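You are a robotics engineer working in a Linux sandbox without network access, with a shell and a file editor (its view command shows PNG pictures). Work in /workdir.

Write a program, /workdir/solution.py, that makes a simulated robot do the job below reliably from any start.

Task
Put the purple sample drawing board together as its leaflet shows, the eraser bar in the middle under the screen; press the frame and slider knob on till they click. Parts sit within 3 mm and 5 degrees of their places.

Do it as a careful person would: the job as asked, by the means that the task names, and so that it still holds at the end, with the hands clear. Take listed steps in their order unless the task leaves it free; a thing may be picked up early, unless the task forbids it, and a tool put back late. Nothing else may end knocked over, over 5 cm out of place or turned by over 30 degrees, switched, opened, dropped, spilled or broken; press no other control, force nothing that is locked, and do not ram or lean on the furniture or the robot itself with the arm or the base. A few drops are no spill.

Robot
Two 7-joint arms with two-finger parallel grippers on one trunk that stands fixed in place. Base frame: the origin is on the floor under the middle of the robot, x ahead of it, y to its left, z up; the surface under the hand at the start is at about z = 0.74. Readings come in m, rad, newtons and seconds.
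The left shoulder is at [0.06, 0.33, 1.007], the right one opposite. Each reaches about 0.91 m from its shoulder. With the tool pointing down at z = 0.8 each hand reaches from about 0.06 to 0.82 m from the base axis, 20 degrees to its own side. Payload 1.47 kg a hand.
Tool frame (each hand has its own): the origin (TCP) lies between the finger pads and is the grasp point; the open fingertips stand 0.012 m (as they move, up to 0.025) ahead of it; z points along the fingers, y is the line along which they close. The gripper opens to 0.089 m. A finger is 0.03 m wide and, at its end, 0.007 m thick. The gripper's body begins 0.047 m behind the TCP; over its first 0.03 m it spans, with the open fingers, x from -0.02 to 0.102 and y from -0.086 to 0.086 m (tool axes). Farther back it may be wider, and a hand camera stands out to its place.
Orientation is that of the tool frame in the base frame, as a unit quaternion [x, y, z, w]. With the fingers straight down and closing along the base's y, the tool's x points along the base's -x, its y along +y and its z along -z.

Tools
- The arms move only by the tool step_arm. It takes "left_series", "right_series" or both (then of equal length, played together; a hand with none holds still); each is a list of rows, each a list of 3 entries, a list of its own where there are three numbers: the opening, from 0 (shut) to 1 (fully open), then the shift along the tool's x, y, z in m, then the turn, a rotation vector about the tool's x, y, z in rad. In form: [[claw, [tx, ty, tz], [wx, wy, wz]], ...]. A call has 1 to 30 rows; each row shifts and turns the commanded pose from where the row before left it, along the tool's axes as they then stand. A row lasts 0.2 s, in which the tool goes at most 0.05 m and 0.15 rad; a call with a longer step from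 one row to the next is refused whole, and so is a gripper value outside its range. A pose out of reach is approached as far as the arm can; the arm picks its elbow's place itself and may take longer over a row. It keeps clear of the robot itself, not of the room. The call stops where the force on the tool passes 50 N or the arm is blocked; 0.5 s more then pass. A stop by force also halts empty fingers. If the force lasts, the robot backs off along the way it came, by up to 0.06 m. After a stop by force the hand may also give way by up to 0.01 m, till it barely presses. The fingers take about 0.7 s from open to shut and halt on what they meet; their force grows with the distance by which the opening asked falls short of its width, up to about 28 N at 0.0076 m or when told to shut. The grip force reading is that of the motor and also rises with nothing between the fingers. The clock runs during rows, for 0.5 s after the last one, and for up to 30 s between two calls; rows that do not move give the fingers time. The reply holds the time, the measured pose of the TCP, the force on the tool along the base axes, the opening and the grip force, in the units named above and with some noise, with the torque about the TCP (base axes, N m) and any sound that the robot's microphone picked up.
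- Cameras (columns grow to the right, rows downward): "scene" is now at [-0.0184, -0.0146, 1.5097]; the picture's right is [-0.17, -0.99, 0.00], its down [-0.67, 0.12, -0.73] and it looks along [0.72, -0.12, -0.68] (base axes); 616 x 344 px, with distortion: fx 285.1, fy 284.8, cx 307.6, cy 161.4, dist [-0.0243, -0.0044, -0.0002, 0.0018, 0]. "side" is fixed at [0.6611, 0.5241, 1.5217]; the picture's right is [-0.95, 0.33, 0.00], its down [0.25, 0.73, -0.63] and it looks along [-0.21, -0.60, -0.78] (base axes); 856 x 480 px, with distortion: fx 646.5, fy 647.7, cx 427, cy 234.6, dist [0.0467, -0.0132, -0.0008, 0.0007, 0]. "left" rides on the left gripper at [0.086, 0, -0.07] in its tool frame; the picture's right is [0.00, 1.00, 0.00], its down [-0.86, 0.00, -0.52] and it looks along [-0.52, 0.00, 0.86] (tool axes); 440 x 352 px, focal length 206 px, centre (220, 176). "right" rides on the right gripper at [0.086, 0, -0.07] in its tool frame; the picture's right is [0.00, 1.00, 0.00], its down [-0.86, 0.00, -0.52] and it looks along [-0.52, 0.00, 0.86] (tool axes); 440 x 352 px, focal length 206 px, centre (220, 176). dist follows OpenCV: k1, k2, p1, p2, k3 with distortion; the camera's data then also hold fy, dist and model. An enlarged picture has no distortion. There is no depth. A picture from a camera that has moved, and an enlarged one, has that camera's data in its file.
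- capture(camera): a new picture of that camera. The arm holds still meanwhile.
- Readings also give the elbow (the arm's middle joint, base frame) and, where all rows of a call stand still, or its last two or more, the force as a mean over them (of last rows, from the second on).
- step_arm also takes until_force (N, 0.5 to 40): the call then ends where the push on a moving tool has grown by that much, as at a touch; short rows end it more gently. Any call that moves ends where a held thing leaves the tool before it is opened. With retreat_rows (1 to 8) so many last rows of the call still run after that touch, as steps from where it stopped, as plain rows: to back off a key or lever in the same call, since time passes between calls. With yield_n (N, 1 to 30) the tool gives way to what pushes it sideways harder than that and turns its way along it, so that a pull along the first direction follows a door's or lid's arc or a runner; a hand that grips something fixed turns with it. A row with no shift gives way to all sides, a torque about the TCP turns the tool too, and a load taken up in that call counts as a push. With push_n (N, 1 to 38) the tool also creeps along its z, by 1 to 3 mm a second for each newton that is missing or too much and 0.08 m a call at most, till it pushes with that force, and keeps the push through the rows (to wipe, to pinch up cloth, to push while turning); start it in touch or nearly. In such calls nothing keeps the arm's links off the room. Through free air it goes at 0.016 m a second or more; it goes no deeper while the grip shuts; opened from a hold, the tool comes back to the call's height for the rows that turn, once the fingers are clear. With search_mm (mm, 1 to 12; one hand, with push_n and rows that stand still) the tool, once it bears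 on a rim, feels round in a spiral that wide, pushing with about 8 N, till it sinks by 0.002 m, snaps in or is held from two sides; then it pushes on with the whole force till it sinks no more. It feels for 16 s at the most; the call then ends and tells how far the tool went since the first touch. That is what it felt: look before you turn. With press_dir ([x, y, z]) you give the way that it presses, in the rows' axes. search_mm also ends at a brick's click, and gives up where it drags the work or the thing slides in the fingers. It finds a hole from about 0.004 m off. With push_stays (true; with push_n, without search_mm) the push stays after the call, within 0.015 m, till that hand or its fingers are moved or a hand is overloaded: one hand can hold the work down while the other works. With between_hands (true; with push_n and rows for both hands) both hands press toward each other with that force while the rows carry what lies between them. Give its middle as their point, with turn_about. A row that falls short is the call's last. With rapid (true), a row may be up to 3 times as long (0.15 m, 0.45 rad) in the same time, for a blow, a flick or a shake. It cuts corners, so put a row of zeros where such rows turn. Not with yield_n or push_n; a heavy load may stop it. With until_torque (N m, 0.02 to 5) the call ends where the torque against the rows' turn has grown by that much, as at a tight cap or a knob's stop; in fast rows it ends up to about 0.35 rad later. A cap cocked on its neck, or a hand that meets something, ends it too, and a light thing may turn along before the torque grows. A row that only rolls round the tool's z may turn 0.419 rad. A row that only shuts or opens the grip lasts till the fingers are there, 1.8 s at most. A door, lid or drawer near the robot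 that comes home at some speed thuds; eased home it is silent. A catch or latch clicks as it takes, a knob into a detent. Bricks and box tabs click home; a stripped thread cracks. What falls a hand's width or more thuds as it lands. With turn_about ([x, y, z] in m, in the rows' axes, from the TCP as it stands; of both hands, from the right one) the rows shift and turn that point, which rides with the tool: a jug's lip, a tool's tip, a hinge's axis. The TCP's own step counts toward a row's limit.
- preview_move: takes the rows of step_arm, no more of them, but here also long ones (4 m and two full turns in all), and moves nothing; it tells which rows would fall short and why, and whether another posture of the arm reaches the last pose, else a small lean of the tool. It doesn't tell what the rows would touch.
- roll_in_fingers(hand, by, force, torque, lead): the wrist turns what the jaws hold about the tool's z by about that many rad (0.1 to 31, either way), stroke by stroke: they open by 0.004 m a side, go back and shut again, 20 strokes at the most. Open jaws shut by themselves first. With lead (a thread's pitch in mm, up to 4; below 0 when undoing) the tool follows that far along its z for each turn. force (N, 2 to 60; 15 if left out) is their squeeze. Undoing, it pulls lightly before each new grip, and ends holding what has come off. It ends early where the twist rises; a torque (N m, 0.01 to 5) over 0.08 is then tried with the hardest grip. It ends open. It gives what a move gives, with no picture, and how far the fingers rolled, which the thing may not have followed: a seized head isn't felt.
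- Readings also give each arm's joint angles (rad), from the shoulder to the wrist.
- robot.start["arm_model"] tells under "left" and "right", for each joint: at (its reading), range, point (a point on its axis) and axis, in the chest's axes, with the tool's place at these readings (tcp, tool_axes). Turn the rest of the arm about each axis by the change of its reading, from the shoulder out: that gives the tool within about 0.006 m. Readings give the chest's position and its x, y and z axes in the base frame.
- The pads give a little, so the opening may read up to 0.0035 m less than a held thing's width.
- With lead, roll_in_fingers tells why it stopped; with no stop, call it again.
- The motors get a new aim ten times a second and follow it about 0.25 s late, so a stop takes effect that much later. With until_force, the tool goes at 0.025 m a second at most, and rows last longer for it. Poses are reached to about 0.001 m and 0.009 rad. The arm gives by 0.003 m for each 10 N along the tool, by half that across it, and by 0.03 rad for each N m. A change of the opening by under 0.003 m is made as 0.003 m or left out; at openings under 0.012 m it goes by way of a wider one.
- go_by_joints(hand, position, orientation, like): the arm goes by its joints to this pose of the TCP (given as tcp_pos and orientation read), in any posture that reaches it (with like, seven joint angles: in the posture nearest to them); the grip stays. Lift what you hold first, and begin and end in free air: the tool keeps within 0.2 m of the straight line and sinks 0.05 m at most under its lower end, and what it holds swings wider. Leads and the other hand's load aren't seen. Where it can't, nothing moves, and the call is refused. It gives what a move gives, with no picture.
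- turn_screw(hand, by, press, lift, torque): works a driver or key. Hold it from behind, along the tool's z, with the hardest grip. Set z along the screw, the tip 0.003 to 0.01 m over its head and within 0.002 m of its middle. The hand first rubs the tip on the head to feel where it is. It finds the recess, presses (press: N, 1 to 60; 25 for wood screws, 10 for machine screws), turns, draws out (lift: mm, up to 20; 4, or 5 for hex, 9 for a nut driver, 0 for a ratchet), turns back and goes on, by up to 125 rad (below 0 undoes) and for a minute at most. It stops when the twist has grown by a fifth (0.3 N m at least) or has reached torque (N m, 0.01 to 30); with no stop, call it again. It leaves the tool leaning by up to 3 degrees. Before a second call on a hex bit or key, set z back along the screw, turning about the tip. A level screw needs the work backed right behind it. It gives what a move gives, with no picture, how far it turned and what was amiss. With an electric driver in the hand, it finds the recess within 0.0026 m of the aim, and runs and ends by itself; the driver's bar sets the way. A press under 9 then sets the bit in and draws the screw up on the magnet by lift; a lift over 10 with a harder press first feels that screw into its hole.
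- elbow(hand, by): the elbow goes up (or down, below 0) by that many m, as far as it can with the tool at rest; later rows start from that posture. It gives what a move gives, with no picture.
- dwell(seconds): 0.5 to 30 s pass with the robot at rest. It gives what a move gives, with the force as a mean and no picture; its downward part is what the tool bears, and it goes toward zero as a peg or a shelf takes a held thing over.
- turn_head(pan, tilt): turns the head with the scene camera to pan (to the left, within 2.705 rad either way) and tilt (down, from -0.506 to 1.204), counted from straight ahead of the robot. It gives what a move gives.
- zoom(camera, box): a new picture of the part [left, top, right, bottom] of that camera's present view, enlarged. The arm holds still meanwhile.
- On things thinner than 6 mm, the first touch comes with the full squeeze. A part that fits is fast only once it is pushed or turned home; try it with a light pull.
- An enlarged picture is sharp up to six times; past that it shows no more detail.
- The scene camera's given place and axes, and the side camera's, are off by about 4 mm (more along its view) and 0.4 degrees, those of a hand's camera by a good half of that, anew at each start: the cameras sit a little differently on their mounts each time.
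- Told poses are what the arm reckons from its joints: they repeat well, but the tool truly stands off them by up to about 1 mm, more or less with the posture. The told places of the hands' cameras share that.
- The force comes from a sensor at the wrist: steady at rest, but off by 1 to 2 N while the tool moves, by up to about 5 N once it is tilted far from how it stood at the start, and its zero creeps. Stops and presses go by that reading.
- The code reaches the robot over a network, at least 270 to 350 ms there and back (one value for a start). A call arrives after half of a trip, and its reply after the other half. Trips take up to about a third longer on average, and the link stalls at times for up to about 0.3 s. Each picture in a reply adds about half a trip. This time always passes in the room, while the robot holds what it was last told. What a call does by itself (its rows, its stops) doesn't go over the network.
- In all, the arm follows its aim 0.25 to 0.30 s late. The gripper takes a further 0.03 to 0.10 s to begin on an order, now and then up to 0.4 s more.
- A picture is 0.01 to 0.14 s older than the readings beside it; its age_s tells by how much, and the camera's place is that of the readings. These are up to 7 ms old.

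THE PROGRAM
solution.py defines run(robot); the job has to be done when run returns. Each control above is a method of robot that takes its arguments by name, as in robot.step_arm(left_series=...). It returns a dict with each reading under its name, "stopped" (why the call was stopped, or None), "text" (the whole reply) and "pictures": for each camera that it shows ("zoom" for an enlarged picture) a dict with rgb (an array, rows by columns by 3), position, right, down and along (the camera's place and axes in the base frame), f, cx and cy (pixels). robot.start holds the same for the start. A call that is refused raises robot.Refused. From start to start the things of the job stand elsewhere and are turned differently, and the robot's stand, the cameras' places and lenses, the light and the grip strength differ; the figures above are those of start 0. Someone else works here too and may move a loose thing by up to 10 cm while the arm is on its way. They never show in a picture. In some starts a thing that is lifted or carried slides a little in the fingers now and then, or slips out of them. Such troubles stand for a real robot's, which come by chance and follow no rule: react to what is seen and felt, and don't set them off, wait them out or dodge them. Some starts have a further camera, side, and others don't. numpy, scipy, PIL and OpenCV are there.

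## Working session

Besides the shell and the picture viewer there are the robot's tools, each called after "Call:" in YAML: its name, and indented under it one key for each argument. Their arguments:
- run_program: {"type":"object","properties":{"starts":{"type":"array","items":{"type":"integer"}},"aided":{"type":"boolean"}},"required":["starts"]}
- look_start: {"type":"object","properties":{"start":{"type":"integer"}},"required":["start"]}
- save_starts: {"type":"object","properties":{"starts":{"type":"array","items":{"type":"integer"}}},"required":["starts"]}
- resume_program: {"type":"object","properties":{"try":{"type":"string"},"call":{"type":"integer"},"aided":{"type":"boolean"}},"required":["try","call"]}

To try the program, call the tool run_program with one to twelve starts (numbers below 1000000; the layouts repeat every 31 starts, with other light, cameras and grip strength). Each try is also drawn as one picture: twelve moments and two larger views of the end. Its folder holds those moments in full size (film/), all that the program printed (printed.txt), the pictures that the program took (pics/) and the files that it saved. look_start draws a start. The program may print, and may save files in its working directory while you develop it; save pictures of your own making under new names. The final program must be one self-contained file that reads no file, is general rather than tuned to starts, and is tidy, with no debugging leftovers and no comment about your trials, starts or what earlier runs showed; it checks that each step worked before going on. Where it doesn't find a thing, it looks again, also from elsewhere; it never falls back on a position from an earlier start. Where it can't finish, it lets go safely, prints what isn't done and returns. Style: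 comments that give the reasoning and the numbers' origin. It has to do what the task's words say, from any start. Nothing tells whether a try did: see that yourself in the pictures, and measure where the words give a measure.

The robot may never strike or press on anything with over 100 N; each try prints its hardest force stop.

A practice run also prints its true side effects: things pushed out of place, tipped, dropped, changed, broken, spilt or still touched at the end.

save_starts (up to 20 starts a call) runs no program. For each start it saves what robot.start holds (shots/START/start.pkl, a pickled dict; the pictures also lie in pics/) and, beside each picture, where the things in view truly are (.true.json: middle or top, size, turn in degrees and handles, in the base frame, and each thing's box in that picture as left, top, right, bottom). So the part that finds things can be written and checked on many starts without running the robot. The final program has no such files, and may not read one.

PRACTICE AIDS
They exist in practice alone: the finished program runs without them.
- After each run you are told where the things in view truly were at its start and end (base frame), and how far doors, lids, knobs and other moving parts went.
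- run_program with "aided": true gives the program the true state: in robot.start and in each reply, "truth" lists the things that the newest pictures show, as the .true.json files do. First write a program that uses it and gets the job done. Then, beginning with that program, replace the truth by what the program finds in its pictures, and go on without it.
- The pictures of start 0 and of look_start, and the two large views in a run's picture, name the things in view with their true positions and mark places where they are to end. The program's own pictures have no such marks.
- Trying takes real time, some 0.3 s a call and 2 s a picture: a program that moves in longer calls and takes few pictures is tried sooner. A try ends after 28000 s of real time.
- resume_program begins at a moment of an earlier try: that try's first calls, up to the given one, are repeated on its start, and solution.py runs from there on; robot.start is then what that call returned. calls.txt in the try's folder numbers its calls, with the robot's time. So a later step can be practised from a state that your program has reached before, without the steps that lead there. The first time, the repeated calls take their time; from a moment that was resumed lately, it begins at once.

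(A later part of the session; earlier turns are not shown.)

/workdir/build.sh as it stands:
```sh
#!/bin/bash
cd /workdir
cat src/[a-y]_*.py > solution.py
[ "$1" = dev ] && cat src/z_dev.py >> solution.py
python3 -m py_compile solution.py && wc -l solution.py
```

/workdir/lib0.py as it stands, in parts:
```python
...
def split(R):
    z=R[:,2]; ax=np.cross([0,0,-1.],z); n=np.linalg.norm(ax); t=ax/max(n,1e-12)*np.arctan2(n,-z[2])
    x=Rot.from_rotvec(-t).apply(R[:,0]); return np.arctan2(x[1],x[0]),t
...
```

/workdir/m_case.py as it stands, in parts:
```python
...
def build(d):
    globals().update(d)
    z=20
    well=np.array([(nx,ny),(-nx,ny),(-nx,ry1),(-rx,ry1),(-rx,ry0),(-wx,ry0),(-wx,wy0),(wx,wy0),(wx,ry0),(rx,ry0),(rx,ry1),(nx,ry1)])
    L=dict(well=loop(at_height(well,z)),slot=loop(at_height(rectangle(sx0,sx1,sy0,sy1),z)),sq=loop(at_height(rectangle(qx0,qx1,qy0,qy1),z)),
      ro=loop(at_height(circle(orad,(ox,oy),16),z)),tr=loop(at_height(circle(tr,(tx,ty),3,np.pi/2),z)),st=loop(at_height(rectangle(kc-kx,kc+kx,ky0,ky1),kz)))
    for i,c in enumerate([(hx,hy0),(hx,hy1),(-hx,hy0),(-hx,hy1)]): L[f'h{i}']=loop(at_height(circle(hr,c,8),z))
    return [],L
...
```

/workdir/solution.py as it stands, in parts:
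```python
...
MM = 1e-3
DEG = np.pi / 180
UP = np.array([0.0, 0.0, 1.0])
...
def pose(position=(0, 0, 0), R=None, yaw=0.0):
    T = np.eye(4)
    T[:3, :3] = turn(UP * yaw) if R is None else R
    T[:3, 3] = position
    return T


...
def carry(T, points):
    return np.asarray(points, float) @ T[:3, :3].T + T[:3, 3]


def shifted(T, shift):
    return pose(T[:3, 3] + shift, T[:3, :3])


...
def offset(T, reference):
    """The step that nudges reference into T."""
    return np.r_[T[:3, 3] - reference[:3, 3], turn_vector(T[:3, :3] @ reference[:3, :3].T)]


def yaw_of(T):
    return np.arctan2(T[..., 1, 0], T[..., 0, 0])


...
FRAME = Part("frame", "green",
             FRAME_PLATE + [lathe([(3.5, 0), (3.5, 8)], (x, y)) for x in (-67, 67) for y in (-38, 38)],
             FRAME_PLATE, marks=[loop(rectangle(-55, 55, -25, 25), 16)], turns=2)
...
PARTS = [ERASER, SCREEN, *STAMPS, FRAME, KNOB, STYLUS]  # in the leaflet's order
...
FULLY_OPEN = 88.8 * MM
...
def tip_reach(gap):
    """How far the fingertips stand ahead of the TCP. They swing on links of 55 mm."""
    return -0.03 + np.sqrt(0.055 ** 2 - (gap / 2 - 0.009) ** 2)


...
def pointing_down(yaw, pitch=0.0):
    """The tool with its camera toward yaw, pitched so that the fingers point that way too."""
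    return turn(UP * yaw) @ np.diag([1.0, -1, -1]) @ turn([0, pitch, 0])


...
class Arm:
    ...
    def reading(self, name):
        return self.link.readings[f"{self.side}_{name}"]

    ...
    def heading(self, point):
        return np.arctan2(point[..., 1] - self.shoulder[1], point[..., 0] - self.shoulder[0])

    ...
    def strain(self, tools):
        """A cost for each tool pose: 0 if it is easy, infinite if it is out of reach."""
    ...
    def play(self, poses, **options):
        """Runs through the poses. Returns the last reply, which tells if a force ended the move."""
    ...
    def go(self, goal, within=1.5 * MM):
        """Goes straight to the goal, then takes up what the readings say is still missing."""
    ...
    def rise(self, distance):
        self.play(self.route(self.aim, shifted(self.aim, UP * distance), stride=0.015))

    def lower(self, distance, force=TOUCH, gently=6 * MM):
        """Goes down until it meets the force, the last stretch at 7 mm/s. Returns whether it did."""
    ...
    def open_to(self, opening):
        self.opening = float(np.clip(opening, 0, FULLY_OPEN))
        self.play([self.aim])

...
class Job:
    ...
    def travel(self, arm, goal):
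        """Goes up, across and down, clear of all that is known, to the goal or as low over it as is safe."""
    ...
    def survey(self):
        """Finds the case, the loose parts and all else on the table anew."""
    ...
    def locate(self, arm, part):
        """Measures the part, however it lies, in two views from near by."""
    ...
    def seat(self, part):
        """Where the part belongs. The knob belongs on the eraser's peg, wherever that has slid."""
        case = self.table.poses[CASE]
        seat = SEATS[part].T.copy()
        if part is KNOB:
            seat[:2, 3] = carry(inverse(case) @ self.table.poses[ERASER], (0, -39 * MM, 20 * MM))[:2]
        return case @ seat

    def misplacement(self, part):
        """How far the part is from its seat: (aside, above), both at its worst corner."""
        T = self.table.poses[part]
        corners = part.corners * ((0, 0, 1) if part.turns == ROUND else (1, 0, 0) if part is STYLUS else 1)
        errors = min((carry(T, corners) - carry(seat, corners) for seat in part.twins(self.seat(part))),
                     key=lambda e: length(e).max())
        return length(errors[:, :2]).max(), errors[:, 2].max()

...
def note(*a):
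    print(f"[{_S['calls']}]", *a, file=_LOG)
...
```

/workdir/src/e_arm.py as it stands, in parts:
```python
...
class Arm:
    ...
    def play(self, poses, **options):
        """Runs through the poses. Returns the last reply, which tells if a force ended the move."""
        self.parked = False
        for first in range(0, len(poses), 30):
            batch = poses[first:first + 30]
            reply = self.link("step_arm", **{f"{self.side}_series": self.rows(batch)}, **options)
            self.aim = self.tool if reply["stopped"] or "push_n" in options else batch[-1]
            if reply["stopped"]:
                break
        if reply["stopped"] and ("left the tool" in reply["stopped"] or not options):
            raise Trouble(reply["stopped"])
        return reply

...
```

View /workdir/tmp/m.jpg

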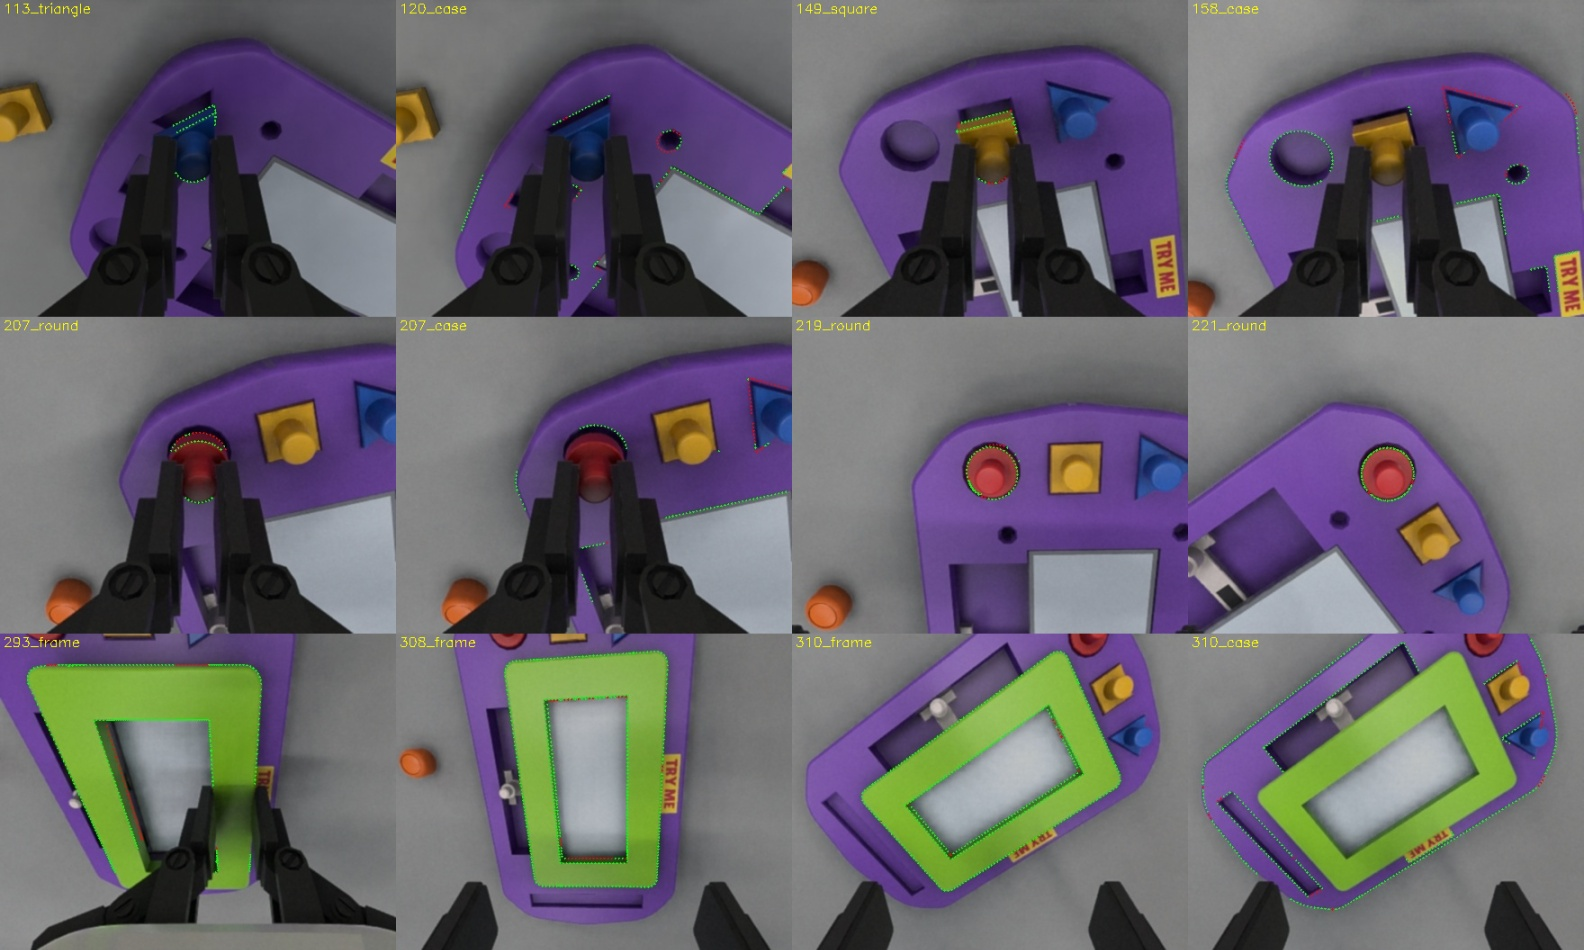

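```bash
cd /workdir
cat > dev_resume.py <<'EOF'

def resumed_job(robot, seated, open_first=True):
    pics = {c: robot.capture(camera=c)["pictures"][c] for c in ("left", "right")}
    robot.start["pictures"] = pics
    job = Job(robot)
    for arm in job.arms:
        arm.opening = FULLY_OPEN
    job.survey()
    for p in PARTS[:seated]:
        job.table.poses[p] = job.seat(p); job.table.seated.append(p)
    return job
def tell(r):
    note("TEXT", " | ".join(l for l in r['text'].split('\n') if not l.startswith(('left_', 'right_', 'chest', 'head', 'clock', 'left joints', 'right joints'))))
EOF
cat > exp.py <<'EOF'

def run(robot):
    job = resumed_job(robot, 5)
    arm = job.arms[1]
    job.table.poses[FRAME] = job.seat(FRAME)
    job.locate(arm, FRAME); note("mis", job.misplacement(FRAME))
    T = job.table.poses[FRAME]
    gap = 0.066
    opts = [pose(carry(T, (0, 0, 0.016 + tip_reach(gap))), pointing_down(yaw_of(T) + a)) for a in (0, np.pi)]
    tool = opts[int(np.argmin(arm.strain(np.array(opts))))]
    job.travel(arm, shifted(tool, UP * 0.02))
    arm.open_to(gap)
    arm.go(shifted(tool, UP * 0.005))
    arm.lower(0.008)
    h = arm.heading(tool[:3, 3]); out = np.array([np.cos(h), np.sin(h), 0])
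    t0 = arm.tool; note("touch dz", (t0[2, 3] - tool[2, 3]) / MM)
    for k in range(14):
        r = arm.play([shifted(arm.aim, -UP * 0.001 - out * 0.0005)] )
        F = np.array(arm.reading("contact_force"))
        note("step", k, "F rad/z", F @ out, F[2], "moved", (arm.tool - t0)[:3, 3] @ out / MM, (arm.tool - t0)[2, 3] / MM, "rot", offset(arm.tool, t0)[3:] / DEG, 'gap', arm.gap)
        if 'click' in r['text']: tell(r)
        if F[2] > 40: break
    arm.go(shifted(t0, UP * 0.003)); arm.rise(0.02); arm.open_to(FULLY_OPEN)
    job.locate(arm, FRAME); note("mis", job.misplacement(FRAME))
EOF
./build.sh dev; cat dev_resume.py exp.py >> solution.py; sed -n 300,308p runs/014_start2/calls.txt | cut -c1-150
```

```text
1490 solution.py
300 478.9 s step_arm
301 481.4 s step_arm
302 482.5 s step_arm
303 484.8 s step_arm
304 486.2 s step_arm
305 487.6 s step_arm
306 489.1 s step_arm
307 490.2 s step_arm
308 490.6 s zoom
```

Call:
resume_program:
  try: "014_start2"
  call: 308

```text
start 2: the program crashed; ended at 547 s after 39 calls; force stops 0; side effects: none; picture: runs/015_start2/film.png
truly, at the start (base frame, m): drawing board case middle [0.549, -0.037, 0.75], turned -177.0 degrees; eraser bar middle [0.645, 0.1, 0.752], turned -89.0 degrees; screen panel middle [0.692, 0.221, 0.76], turned -101.0 degrees; round shape stamp middle [0.723, -0.089, 0.751], turned 68.0 degrees; square shape stamp middle [0.71, -0.021, 0.751], turned 44.0 degrees; triangle shape stamp middle [0.721, 0.054, 0.751], turned -29.0 degrees; drawing stylus middle [0.534, 0.253, 0.761], turned -101.0 degrees; screen frame middle [0.677, -0.221, 0.748], turned -128.0 degrees; slider knob middle [0.567, 0.093, 0.747], turned -160.0 degrees; capital a sign letter middle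 [0.575, 0.395, 0.765], turned 170.0 degrees; capital h sign letter middle [0.66, 0.37, 0.765], turned -82.0 degrees; capital b sign letter middle [0.645, 0.445, 0.765], turned -110.0 degrees; capital h sign letter middle [0.56, 0.48, 0.765], turned -78.0 degrees; parts rest middle [0.624, 0.235, 0.75], turned -101.0 degrees; capital p sign letter middle [0.73, 0.435, 0.765], turned -165.0 degrees; capital t sign letter middle [0.555, 0.57, 0.765], turned -125.0 degrees
truly, at the end (base frame, m): drawing board case middle [0.555, -0.033, 0.75], turned -177.0 degrees; eraser bar middle [0.553, -0.02, 0.757], turned -177.0 degrees; screen panel middle [0.555, -0.041, 0.756], turned 3.0 degrees; round shape stamp middle [0.648, 0.008, 0.764], turned 26.0 degrees; square shape stamp middle [0.65, -0.027, 0.764], turned 2.0 degrees; triangle shape stamp middle [0.656, -0.058, 0.764], turned -57.0 degrees; drawing stylus middle [0.534, 0.253, 0.761], turned -101.0 degrees; screen frame middle [0.555, -0.04, 0.762], turned -177.0 degrees; slider knob middle [0.567, 0.093, 0.747], turned -160.0 degrees; parts rest middle [0.624, 0.235, 0.75], turned -101.0 degrees; capital t sign letter middle [0.555, 0.57, 0.765], turned -125.0 degrees; capital r sign letter middle [0.55, 0.67, 0.765], turned -30.0 degrees; capital h sign letter middle [0.56, 0.48, 0.765], turned -78.0 degrees; drawing board leaflet middle [0.889, 0.01, 0.873], turned -90.0 degrees; capital a sign letter middle [0.575, 0.395, 0.765], turned 170.0 degrees; capital y sign letter middle [0.555, 0.77, 0.765], turned 10.0 degrees
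truly, parts that move: pink birthday box left front ear turns from 90 (shut) to 0 (open) degrees: -0 at the start, -0 to -0 on the way, -0 at the end; pink birthday box left side turns from 90 (shut) to 0 (open) degrees: -0 at the start, -0 to -0 on the way, -0 at the end; pink birthday box front wall turns from 90 (shut) to 0 (open) degrees: -0 at the start, -0 to -0 on the way, -0 at the end; pink birthday box wall top turns from 90 (shut) to 0 (open) degrees: -0 at the start, -0 to -0 on the way, -0 at the end; pink birthday box inner wall turns from 90 (shut) to 0 (open) degrees: -0 at the start, -0 to -0 on the way, -0 at the end
Traceback (most recent call last):
  File "solution.py", line 1526, in run
    arm.go(shifted(t0, UP * 0.003)); arm.rise(0.02); arm.open_to(FULLY_OPEN)
    ~~~~~~^^^^^^^^^^^^^^^^^^^^^^^^^
  File "solution.py", line 1463, in g
    r = f(self, *a, **k)
  File "solution.py", line 699, in go
    self.play(self.route(self.aim, goal))
    ~~~~~~~~~^^^^^^^^^^^^^^^^^^^^^^^^^^^^
  File "solution.py", line 693, in play
    raise Trouble(reply["stopped"])
<run_path>.Trouble: stopped in row 1 (right hand): the held thing left the tool; the commanded pose is now the measured one
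```

```bash
cd /workdir && cut -c1-220 runs/015_start2/log.txt | tail -32
```

```text
[0] survey t=491
[8]   sighted {'cas': (557, -33, 10, 1), 'scr': (554, -43, 23, 14), 'tri': (669, -60, 10, 0), 'squ': (646, -27, 33, 0), 'rou': (664, 7, 13, 14), 'fra': (566, -42, 13, 1), 'kno': (568, 93, 7, 0), 'sty': (533, 255, 23, 14)
[8] measure_case right t=498
[14]     fit 10 case [0.9  0.58] 1141 d [ 5.56 -0.06 -0.    0.   -0.   -0.3 ] z -0.0 tilt 0.0
[14]   sighted {'cas': (554, -33, 9, 0), 'scr': (550, -43, 23, 14), 'tri': (666, -60, 10, 0), 'squ': (645, -27, 30, 0), 'rou': (660, 7, 13, 14), 'fra': (562, -42, 13, 1), 'kno': (565, 93, 7, 0), 'sty': (529, 255, 23, 14)
[14] locate right frame t=513
[18]     fit 16 case [0.96] 720 d [0.21 0.14 0.19 0.   0.   0.  ] z 0.2 tilt 0.0
[18]     fit 16 frame [0.96 0.96 0.96 0.96 0.96 0.96 0.96 0.96 0.96] 940 d [  0.4   -0.23   2.52   0.33  -0.1  180.  ] z 14.5 tilt 0.2
[18] mis (np.float64(0.00040619413366824614), np.float64(0.0023172184879133306))
[22]     r {'until_force': 4} F [-0.5, -0.1, 0.7] gap 0.066 z 0.7902 stopped in row 6 (right hand): touch; the commanded pose now lies on the row's line, as far along as the tool got
[22] touch dz 0.20988729762605463
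[23] step 0 F rad/z 0.49660654794561715 1.8 moved -0.3818898116200163 0.0 rot [ 0.   -0.11 -0.  ] gap 0.066
[24] step 1 F rad/z -0.04401384061770036 3.9 moved -0.6411965457473173 0.0 rot [ 0.   -0.11 -0.  ] gap 0.066
[25] step 2 F rad/z 0.9429250172992436 4.8 moved -0.7779202023817113 0.0 rot [ 0.12 -0.23 -0.  ] gap 0.066
[26] step 3 F rad/z 0.10057615718398152 6.4 moved -0.7779202023817113 -0.09999999999998899 rot [ 0.12 -0.23 -0.  ] gap 0.0663
[27] step 4 F rad/z 1.2242386717353275 7.6 moved -0.7779202023817113 -0.19999999999997797 rot [ 0.12 -0.34 -0.  ] gap 0.0663
[28] step 5 F rad/z 0.24516615498566338 8.9 moved -0.7779202023817113 -0.29999999999996696 rot [ 0.12 -0.34 -0.  ] gap 0.0669
[29] step 6 F rad/z 0.09430191920969111 9.1 moved -1.7632669571056163 -1.1999999999999789 rot [ 0.24 -0.45 -0.  ] gap 0.0693
[30] step 7 F rad/z 0.45418481052090626 9.6 moved -1.1880911722848861 0.0 rot [ 0.12 -0.23 -0.  ] gap 0.0639
[31] step 8 F rad/z 0.25930673412723365 13.1 moved -1.2745267503272877 0.09999999999998899 rot [ 0.24 -0.34 -0.  ] gap 0.0639
[32] step 9 F rad/z -0.6474707837215894 14.7 moved -1.3248148289192798 0.0 rot [ 0.24 -0.34 -0.  ] gap 0.0639
[33] step 10 F rad/z -1.8999906137400573 16.3 moved -1.2745267503272877 -0.09999999999998899 rot [ 0.24 -0.34 -0.  ] gap 0.0639
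[34] step 11 F rad/z -0.8627636772311227 17.2 moved -1.1880911722848861 -0.29999999999996696 rot [ 0.36 -0.45 -0.  ] gap 0.0645
[35] step 12 F rad/z -0.9570655964408138 18.6 moved -1.4253909861032608 -0.29999999999996696 rot [ 0.47 -0.56 -0.  ] gap 0.0645
[36] step 13 F rad/z 0.08016134006812081 19.6 moved -1.5259671432872417 -0.29999999999996696 rot [ 0.59 -0.67 -0.  ] gap 0.0648
[37]     r {} F [-0.2, 0.2, -0.2] gap 0.0663 z 0.7927 stopped in row 1 (right hand): the held thing left the tool
[37] TROUBLE go stopped in row 1 (right hand): the held thing left the tool; the commanded pose is now the measured one
```

```bash
cd /workdir && python3 - <<'EOF'
s=open('exp.py').read()
s=s.replace("range(14)","range(18)").replace("-UP * 0.001 - out * 0.0005","-UP * 0.002 - out * 0.00095").replace("F[2] > 40","F[2] > 44")
s=s.replace("    arm.go(shifted(t0, UP * 0.003)); ","""    try: arm.go(shifted(t0, UP * 0.003))
    except Trouble: arm.aim = arm.tool
    """)
open('exp.py','w').write(s)
EOF
./build.sh dev; cat dev_resume.py exp.py >> solution.py
```

```text
1490 solution.py
```

Call:
resume_program:
  try: "014_start2"
  call: 308

```text
start 2: the program crashed; ended at 543 s after 33 calls; force stops 0; side effects: doodle frame is still touched; picture: runs/016_start2/film.png
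truly, at the start (base frame, m): drawing board case middle [0.549, -0.037, 0.75], turned -177.0 degrees; eraser bar middle [0.645, 0.1, 0.752], turned -89.0 degrees; screen panel middle [0.692, 0.221, 0.76], turned -101.0 degrees; round shape stamp middle [0.723, -0.089, 0.751], turned 68.0 degrees; square shape stamp middle [0.71, -0.021, 0.751], turned 44.0 degrees; triangle shape stamp middle [0.721, 0.054, 0.751], turned -29.0 degrees; drawing stylus middle [0.534, 0.253, 0.761], turned -101.0 degrees; screen frame middle [0.677, -0.221, 0.748], turned -128.0 degrees; slider knob middle [0.567, 0.093, 0.747], turned -160.0 degrees; capital a sign letter middle [0.575, 0.395, 0.765], turned 170.0 degrees; capital h sign letter middle [0.66, 0.37, 0.765], turned -82.0 degrees; capital b sign letter middle [0.645, 0.445, 0.765], turned -110.0 degrees; capital h sign letter middle [0.56, 0.48, 0.765], turned -78.0 degrees; parts rest middle [0.624, 0.235, 0.75], turned -101.0 degrees; capital p sign letter middle [0.73, 0.435, 0.765], turned -165.0 degrees; capital t sign letter middle [0.555, 0.57, 0.765], turned -125.0 degrees
truly, at the end (base frame, m): drawing board case middle [0.554, -0.033, 0.75], turned -177.0 degrees; eraser bar middle [0.552, -0.021, 0.757], turned -177.0 degrees; screen panel middle [0.554, -0.041, 0.756], turned 3.0 degrees; round shape stamp middle [0.648, 0.008, 0.764], turned 26.0 degrees; square shape stamp middle [0.65, -0.027, 0.764], turned 4.0 degrees; triangle shape stamp middle [0.655, -0.059, 0.764], turned -57.0 degrees; drawing stylus middle [0.534, 0.253, 0.761], turned -101.0 degrees; screen frame middle [0.555, -0.041, 0.761], turned -177.0 degrees; slider knob middle [0.567, 0.093, 0.747], turned -160.0 degrees; parts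 rest middle [0.624, 0.235, 0.75], turned -101.0 degrees; capital t sign letter middle [0.555, 0.57, 0.765], turned -125.0 degrees; capital r sign letter middle [0.55, 0.67, 0.765], turned -30.0 degrees; capital h sign letter middle [0.56, 0.48, 0.765], turned -78.0 degrees; drawing board leaflet middle [0.889, 0.01, 0.873], turned -90.0 degrees; capital a sign letter middle [0.575, 0.395, 0.765], turned 170.0 degrees; capital y sign letter middle [0.555, 0.77, 0.765], turned 10.0 degrees
truly, parts that move: pink birthday box left front ear turns from 90 (shut) to 0 (open) degrees: -0 at the start, -0 to -0 on the way, -0 at the end; pink birthday box left side turns from 90 (shut) to 0 (open) degrees: -0 at the start, -0 to -0 on the way, -0 at the end; pink birthday box front wall turns from 90 (shut) to 0 (open) degrees: -0 at the start, -0 to -0 on the way, -0 at the end; pink birthday box left back ear turns from 90 (shut) to 0 (open) degrees: 0 at the start, 0 to 0 on the way, 0 at the end; pink birthday box wall top turns from 90 (shut) to 0 (open) degrees: -0 at the start, -0 to -0 on the way, -0 at the end; pink birthday box inner wall turns from 90 (shut) to 0 (open) degrees: -0 at the start, -0 to -0 on the way, -0 at the end
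Traceback (most recent call last):
  File "solution.py", line 1521, in run
    r = arm.play([shifted(arm.aim, -UP * 0.002 - out * 0.00095)] )
  File "solution.py", line 693, in play
    raise Trouble(reply["stopped"])
<run_path>.Trouble: stopped in row 1 (right hand): the held thing left the tool; the commanded pose is now the measured one
```

```bash
cd /workdir && cut -c1-220 runs/016_start2/log.txt | tail -n +10
```

```text
[22]     r {'until_force': 4} F [-0.2, -0.2, 0.8] gap 0.066 z 0.7903 stopped in row 6 (right hand): touch; the commanded pose now lies on the row's line, as far along as the tool got
[22] touch dz 0.5469779756330784
[23] step 0 F rad/z 0.5971739027369678 2.9 moved -0.39603476112459546 0.0 rot [ 0.   -0.11 -0.  ] gap 0.066
[24] step 1 F rad/z -0.5186249635823288 5.9 moved -0.44631954652767997 -0.19999999999997797 rot [ 0.01 -0.23  0.  ] gap 0.0663
[25] step 2 F rad/z -0.2734445586669424 8.2 moved -0.48247225505507 -0.39999999999995595 rot [ 0.01 -0.34 -0.  ] gap 0.0669
[26] step 3 F rad/z -0.5406455952338559 12.8 moved -0.683611396667401 -0.500000000000056 rot [ 0.35 -0.33 -0.  ] gap 0.0669
[27] step 4 F rad/z 0.4683401781792457 13.3 moved -0.9209032468070296 0.0 rot [ 0.24 -0.57 -0.  ] gap 0.0636
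[28] step 5 F rad/z -1.2949173762801016 16.3 moved -0.9209032468070296 -0.29999999999996696 rot [ 0.36 -0.56 -0.  ] gap 0.0639
[29] step 6 F rad/z -0.40227828322466447 18.7 moved -0.8847505382797355 -0.39999999999995595 rot [ 0.48 -0.79 -0.  ] gap 0.0645
[30] step 7 F rad/z 0.41970042545188313 20.5 moved -1.1141538336435441 -1.2999999999999678 rot [ 0.48 -0.79 -0.  ] gap 0.0648
[31]     r {} F [-1.0, -1.1, 7.2] gap 0.0684 z 0.7884 stopped in row 1 (right hand): the held thing left the tool
```

```bash
cd /workdir && python3 - <<'EOF'
p='src/e_arm.py'; s=open(p).read()
s=s.replace('''        if reply["stopped"] and ("left the tool" in reply["stopped"] or not options):''','''        if reply["stopped"] and ("left the tool" in reply["stopped"] or not options):''')
s=open('exp.py').read()
s=s.replace("gap = 0.066","gap = FULLY_OPEN").replace("for a in (0, np.pi)]","for a in (0.65, -0.65, np.pi + 0.65, np.pi - 0.65)]")
s=s.replace("""        r = arm.play([shifted(arm.aim, -UP * 0.002 - out * 0.00095)] )
""","""        try: r = arm.play([shifted(arm.aim, -UP * 0.002 - out * 0.00095)] )
        except Trouble: continue
""").replace("F[2] > 44","F[2] > 40")
open('exp.py','w').write(s)
EOF
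./build.sh dev; cat dev_resume.py exp.py >> solution.py
```

```text
1490 solution.py
```

Call:
resume_program:
  try: "014_start2"
  call: 308

```text
start 2: the program ran to its end; ended at 564 s after 50 calls; force stops 0; side effects: none; picture: runs/017_start2/film.png
truly, at the start (base frame, m): drawing board case middle [0.549, -0.037, 0.75], turned -177.0 degrees; eraser bar middle [0.645, 0.1, 0.752], turned -89.0 degrees; screen panel middle [0.692, 0.221, 0.76], turned -101.0 degrees; round shape stamp middle [0.723, -0.089, 0.751], turned 68.0 degrees; square shape stamp middle [0.71, -0.021, 0.751], turned 44.0 degrees; triangle shape stamp middle [0.721, 0.054, 0.751], turned -29.0 degrees; drawing stylus middle [0.534, 0.253, 0.761], turned -101.0 degrees; screen frame middle [0.677, -0.221, 0.748], turned -128.0 degrees; slider knob middle [0.567, 0.093, 0.747], turned -160.0 degrees; capital a sign letter middle [0.575, 0.395, 0.765], turned 170.0 degrees; capital h sign letter middle [0.66, 0.37, 0.765], turned -82.0 degrees; capital b sign letter middle [0.645, 0.445, 0.765], turned -110.0 degrees; capital h sign letter middle [0.56, 0.48, 0.765], turned -78.0 degrees; parts rest middle [0.624, 0.235, 0.75], turned -101.0 degrees; capital p sign letter middle [0.73, 0.435, 0.765], turned -165.0 degrees; capital t sign letter middle [0.555, 0.57, 0.765], turned -125.0 degrees
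truly, at the end (base frame, m): drawing board case middle [0.554, -0.034, 0.75], turned -177.0 degrees; eraser bar middle [0.552, -0.021, 0.757], turned -177.0 degrees; screen panel middle [0.554, -0.042, 0.756], turned 3.0 degrees; round shape stamp middle [0.648, 0.007, 0.764], turned 26.0 degrees; square shape stamp middle [0.65, -0.028, 0.764], turned 4.0 degrees; triangle shape stamp middle [0.655, -0.059, 0.764], turned -57.0 degrees; drawing stylus middle [0.534, 0.253, 0.761], turned -101.0 degrees; screen frame middle [0.554, -0.042, 0.761], turned -177.0 degrees; slider knob middle [0.567, 0.093, 0.747], turned -160.0 degrees; capital t sign letter middle [0.555, 0.57, 0.765], turned -125.0 degrees; capital r sign letter middle [0.55, 0.67, 0.765], turned -30.0 degrees; capital h sign letter middle [0.56, 0.48, 0.765], turned -78.0 degrees; parts rest middle [0.624, 0.235, 0.75], turned -101.0 degrees; drawing board leaflet middle [0.889, 0.01, 0.873], turned -90.0 degrees; capital a sign letter middle [0.575, 0.395, 0.765], turned 170.0 degrees; capital y sign letter middle [0.555, 0.77, 0.765], turned 10.0 degrees
truly, parts that move: pink birthday box left front ear turns from 90 (shut) to 0 (open) degrees: -0 at the start, -0 to -0 on the way, -0 at the end; pink birthday box left side turns from 90 (shut) to 0 (open) degrees: -0 at the start, -0 to -0 on the way, -0 at the end; pink birthday box front wall turns from 90 (shut) to 0 (open) degrees: -0 at the start, -0 to -0 on the way, -0 at the end; pink birthday box left back ear turns from 90 (shut) to 0 (open) degrees: 0 at the start, 0 to 0 on the way, 0 at the end; pink birthday box wall top turns from 90 (shut) to 0 (open) degrees: -0 at the start, -0 to -0 on the way, -0 at the end; pink birthday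 box inner wall turns from 90 (shut) to 0 (open) degrees: -0 at the start, -0 to -0 on the way, -0 at the end
```

```bash
cd /workdir && cut -c1-220 runs/017_start2/log.txt | tail -n +10
```

```text
[23]     r {'until_force': 4} F [-0.8, 0.3, 1.0] gap 0.0888 z 0.7829 stopped in row 6 (right hand): touch; the commanded pose now lies on the row's line, as far along as the tool got
[23] touch dz 0.48595828397768326
[24] step 0 F rad/z 0.6536855046093998 3.6 moved -0.35988172518273065 -0.200000000000089 rot [-0.07 -0.15 -0.  ] gap 0.0888
[25] step 1 F rad/z -0.38980492980223247 6.4 moved -0.2734434836915342 -0.200000000000089 rot [-0.03 -0.25 -0.  ] gap 0.0888
[26] step 2 F rad/z -0.6915059319296477 9.3 moved -0.2734434836915342 -0.300000000000078 rot [ 0.12 -0.32 -0.  ] gap 0.0888
[27] step 3 F rad/z 0.6395567453914673 11.2 moved -0.2734434836915342 -0.300000000000078 rot [ 0.16 -0.43 -0.  ] gap 0.0888
[28] step 4 F rad/z 0.20113400141827686 14.0 moved -0.35988172518273065 -0.40000000000006697 rot [ 0.16 -0.43 -0.  ] gap 0.0888
[29] step 5 F rad/z 1.331062677321115 16.4 moved -0.4463199666739271 -0.40000000000006697 rot [ 0.2  -0.54 -0.  ] gap 0.0888
[30] step 6 F rad/z 0.7841757099380142 18.1 moved -0.6191964496564158 -1.4000000000000679 rot [ 0.34 -0.61 -0.  ] gap 0.0888
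[31] step 7 F rad/z 1.4316296780302533 20.5 moved -0.6553511907930417 -1.4000000000000679 rot [ 0.28 -0.75 -0.  ] gap 0.0888
[32] step 8 F rad/z 1.7994086259137816 23.2 moved -0.6050676904384711 -1.4000000000000679 rot [ 0.42 -0.82 -0.  ] gap 0.0888
[33] step 9 F rad/z 2.943466061034552 25.5 moved -0.6915059319296675 -1.4000000000000679 rot [ 0.46 -0.93 -0.  ] gap 0.0888
[34] step 10 F rad/z 1.1440574351207706 29.0 moved -0.6915059319296675 -1.4000000000000679 rot [ 0.46 -0.93 -0.  ] gap 0.0888
[35] step 11 F rad/z 1.1016711574669733 31.9 moved -0.6915059319296675 -1.5000000000000568 rot [ 0.39 -1.08 -0.  ] gap 0.0888
[36] step 12 F rad/z 2.109006850741969 34.1 moved -0.6915059319296675 -1.4000000000000679 rot [ 0.54 -1.14  0.11] gap 0.0888
[37] step 13 F rad/z 1.7067388479054149 36.9 moved -0.777944173420864 -1.5000000000000568 rot [ 0.54 -1.14  0.11] gap 0.0888
[38] step 14 F rad/z 2.3180380748610174 39.5 moved -0.777944173420864 -1.4000000000000679 rot [ 0.73 -1.32  0.11] gap 0.0888
[39] step 15 F rad/z 2.0886465550068753 42.2 moved -0.777944173420864 -1.5000000000000568 rot [ 0.77 -1.43  0.11] gap 0.0888
[42] locate right frame t=555
[48]     fit 46 case [0.95] 743 d [-0.79 -0.65 -0.16  0.    0.   -0.  ] z -0.1 tilt 0.0
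[48]     fit 46 frame [0.99 0.99 0.99 0.99 0.99 0.99 0.99 0.99 0.99] 927 d [ -1.12  -0.34  -1.53   0.27  -0.2  179.99] z 12.8 tilt 0.2
[48] mis (np.float64(0.00020704286394059165), np.float64(0.0008500110292530838))
```

```bash
cd /workdir && ls runs/017_start2/film; python3 - <<'EOF'
s=open('/workdir/exp.py').read()
s=s.replace("if 'click' in r['text']: tell(r)","tell(r)\n        if k in (6, 7): note({a: b for a, b in r.items() if not a.startswith(('left_', 'right_')) and a != 'text'})")
s=s.replace("range(18)","range(9)")
open('/workdir/exp.py','w').write(s)
EOF
./build.sh dev; cat dev_resume.py exp.py >> solution.py; grep -il "sound\|microphone\|thud\|click" runs/*/printed.txt runs/*/*.txt | sort -u
```

```text
00_490s.png
01_490s.png
02_498s.png
03_498s.png
04_498s.png
05_527s.png
06_527s.png
07_556s.png
08_556s.png
09_556s.png
10_564s.png
11_564s.png
1490 solution.py
```

View /workdir/runs/017_start2/film.png

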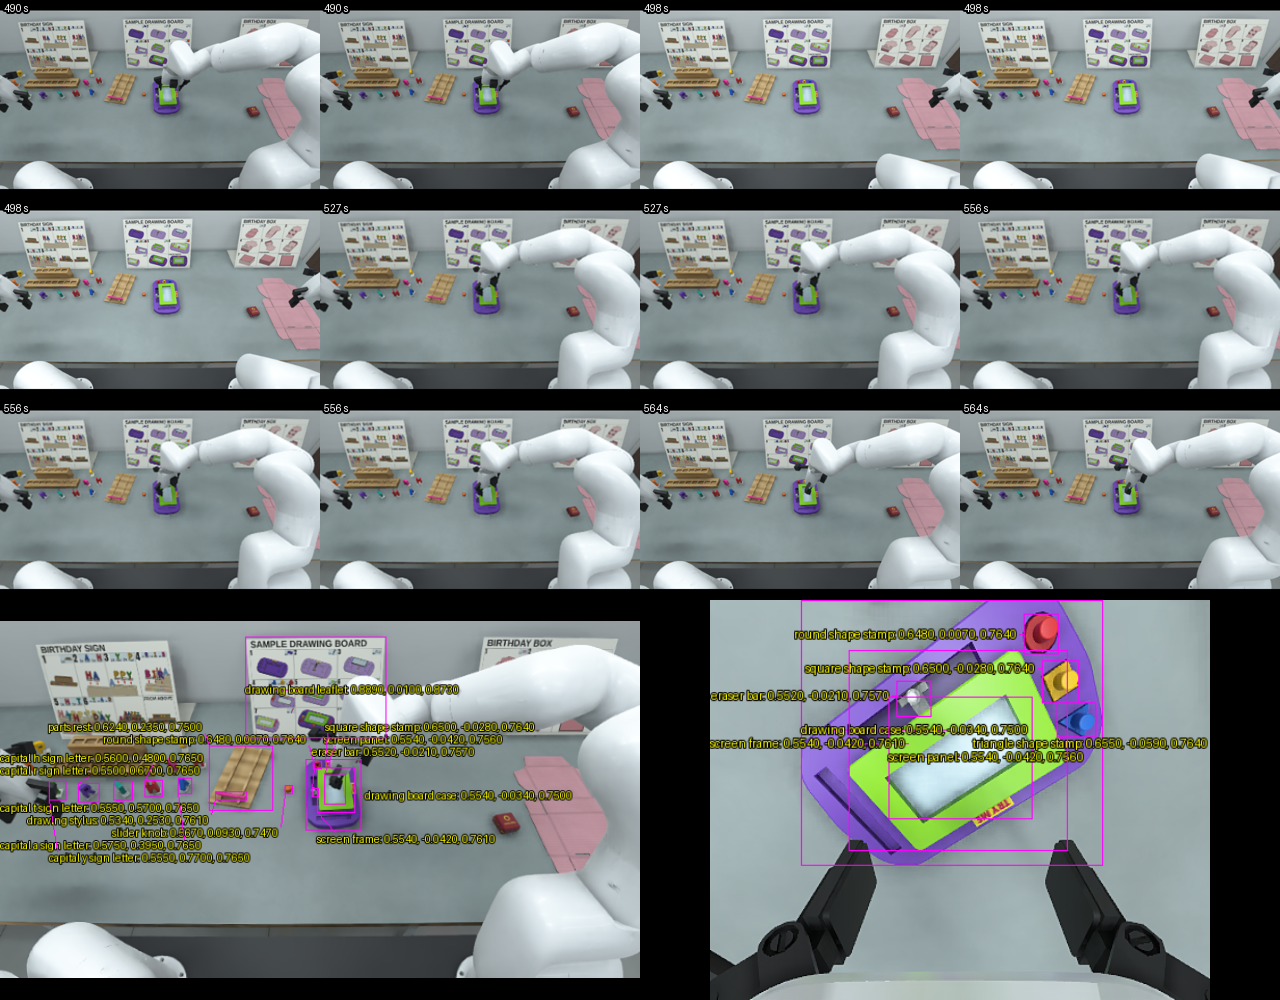

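Call:
resume_program:
  try: "014_start2"
  call: 308

```text
start 2: the program ran to its end; ended at 552 s after 42 calls; force stops 0; side effects: none; picture: runs/018_start2/film.png
truly, at the start (base frame, m): drawing board case middle [0.549, -0.037, 0.75], turned -177.0 degrees; eraser bar middle [0.645, 0.1, 0.752], turned -89.0 degrees; screen panel middle [0.692, 0.221, 0.76], turned -101.0 degrees; round shape stamp middle [0.723, -0.089, 0.751], turned 68.0 degrees; square shape stamp middle [0.71, -0.021, 0.751], turned 44.0 degrees; triangle shape stamp middle [0.721, 0.054, 0.751], turned -29.0 degrees; drawing stylus middle [0.534, 0.253, 0.761], turned -101.0 degrees; screen frame middle [0.677, -0.221, 0.748], turned -128.0 degrees; slider knob middle [0.567, 0.093, 0.747], turned -160.0 degrees; capital a sign letter middle [0.575, 0.395, 0.765], turned 170.0 degrees; capital h sign letter middle [0.66, 0.37, 0.765], turned -82.0 degrees; capital b sign letter middle [0.645, 0.445, 0.765], turned -110.0 degrees; capital h sign letter middle [0.56, 0.48, 0.765], turned -78.0 degrees; parts rest middle [0.624, 0.235, 0.75], turned -101.0 degrees; capital p sign letter middle [0.73, 0.435, 0.765], turned -165.0 degrees; capital t sign letter middle [0.555, 0.57, 0.765], turned -125.0 degrees
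truly, at the end (base frame, m): drawing board case middle [0.554, -0.034, 0.75], turned -177.0 degrees; eraser bar middle [0.552, -0.021, 0.757], turned -177.0 degrees; screen panel middle [0.555, -0.042, 0.756], turned 3.0 degrees; round shape stamp middle [0.648, 0.008, 0.764], turned 26.0 degrees; square shape stamp middle [0.65, -0.028, 0.764], turned 4.0 degrees; triangle shape stamp middle [0.655, -0.059, 0.764], turned -57.0 degrees; drawing stylus middle [0.534, 0.253, 0.761], turned -101.0 degrees; screen frame middle [0.555, -0.041, 0.761], turned -177.0 degrees; slider knob middle [0.567, 0.093, 0.747], turned -160.0 degrees; capital t sign letter middle [0.555, 0.57, 0.765], turned -125.0 degrees; capital r sign letter middle [0.55, 0.67, 0.765], turned -30.0 degrees; capital h sign letter middle [0.56, 0.48, 0.765], turned -78.0 degrees; parts rest middle [0.624, 0.235, 0.75], turned -101.0 degrees; drawing board leaflet middle [0.889, 0.01, 0.873], turned -90.0 degrees; capital a sign letter middle [0.575, 0.395, 0.765], turned 170.0 degrees; capital y sign letter middle [0.555, 0.77, 0.765], turned 10.0 degrees
truly, parts that move: pink birthday box left front ear turns from 90 (shut) to 0 (open) degrees: -0 at the start, -0 to -0 on the way, -0 at the end; pink birthday box left side turns from 90 (shut) to 0 (open) degrees: -0 at the start, -0 to -0 on the way, -0 at the end; pink birthday box front wall turns from 90 (shut) to 0 (open) degrees: -0 at the start, -0 to -0 on the way, -0 at the end; pink birthday box left back ear turns from 90 (shut) to 0 (open) degrees: 0 at the start, 0 to 0 on the way, 0 at the end; pink birthday box wall top turns from 90 (shut) to 0 (open) degrees: -0 at the start, -0 to -0 on the way, -0 at the end; pink birthday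 box inner wall turns from 90 (shut) to 0 (open) degrees: -0 at the start, -0 to -0 on the way, -0 at the end
```

```bash
cd /workdir && cut -c1-400 runs/018_start2/log.txt | tail -n +20
```

```text
[28] step 4 F rad/z 0.24512324509287656 14.0 moved -0.44631522197902646 -0.40000000000006697 rot [ 0.16 -0.43  0.04] gap 0.0888
[28] TEXT 
[29] step 5 F rad/z 1.166086049168946 15.9 moved -0.5327450303629976 -0.40000000000006697 rot [ 0.2  -0.54  0.04] gap 0.0888
[29] TEXT 
[30] step 6 F rad/z -1.0435244266225079 19.4 moved -0.7559026413524611 -1.0000000000000009 rot [ 0.38 -0.71  0.04] gap 0.0888
[30] TEXT 
[30] {'stopped': None, 'clock': 539.3, "right joints allow a turn about the tool's z of": [3.84, -3.491], 'chest position': [-0.0002, -0.0002, 1.0071], 'chest axes': [[1.0, 0.0, 0.0004], [0.0, 1.0, 0.0], [-0.0004, 0.0, 1.0]], 'head pan, tilt': [0.0, 0.901], 'pictures': {}}
[31] step 7 F rad/z 1.8135932480340076 19.6 moved -0.7417364612933867 -1.7000000000000348 rot [ 0.28 -0.75  0.04] gap 0.0888
[31] TEXT heard: snap
[31] {'stopped': None, 'clock': 540.3, "right joints allow a turn about the tool's z of": [3.84, -3.491], 'chest position': [-0.0002, -0.0001, 1.0071], 'chest axes': [[1.0, 0.0, 0.0003], [0.0, 1.0, -0.0001], [-0.0003, 0.0001, 1.0]], 'head pan, tilt': [0.0, 0.901], 'heard': 'snap', 'pictures': {}}
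[32] step 8 F rad/z 1.5621032769263918 22.8 moved -0.7778682754558367 -1.7000000000000348 rot [ 0.42 -0.82 -0.  ] gap 0.0888
[32] TEXT 
[35] locate right frame t=545
[40]     fit 38 case [0.95] 719 d [-0.62 -0.46 -0.05  0.    0.   -0.05] z 0.0 tilt 0.0
[40]     fit 38 frame [0.98 0.98 0.98 0.98 0.98 0.98 0.99 0.98 0.98] 928 d [-0.92 -0.17 -1.5   0.11  0.12 -0.06] z 12.8 tilt 0.2
[40] mis (np.float64(0.00015966533297556338), np.float64(0.0008172900099794322))
```

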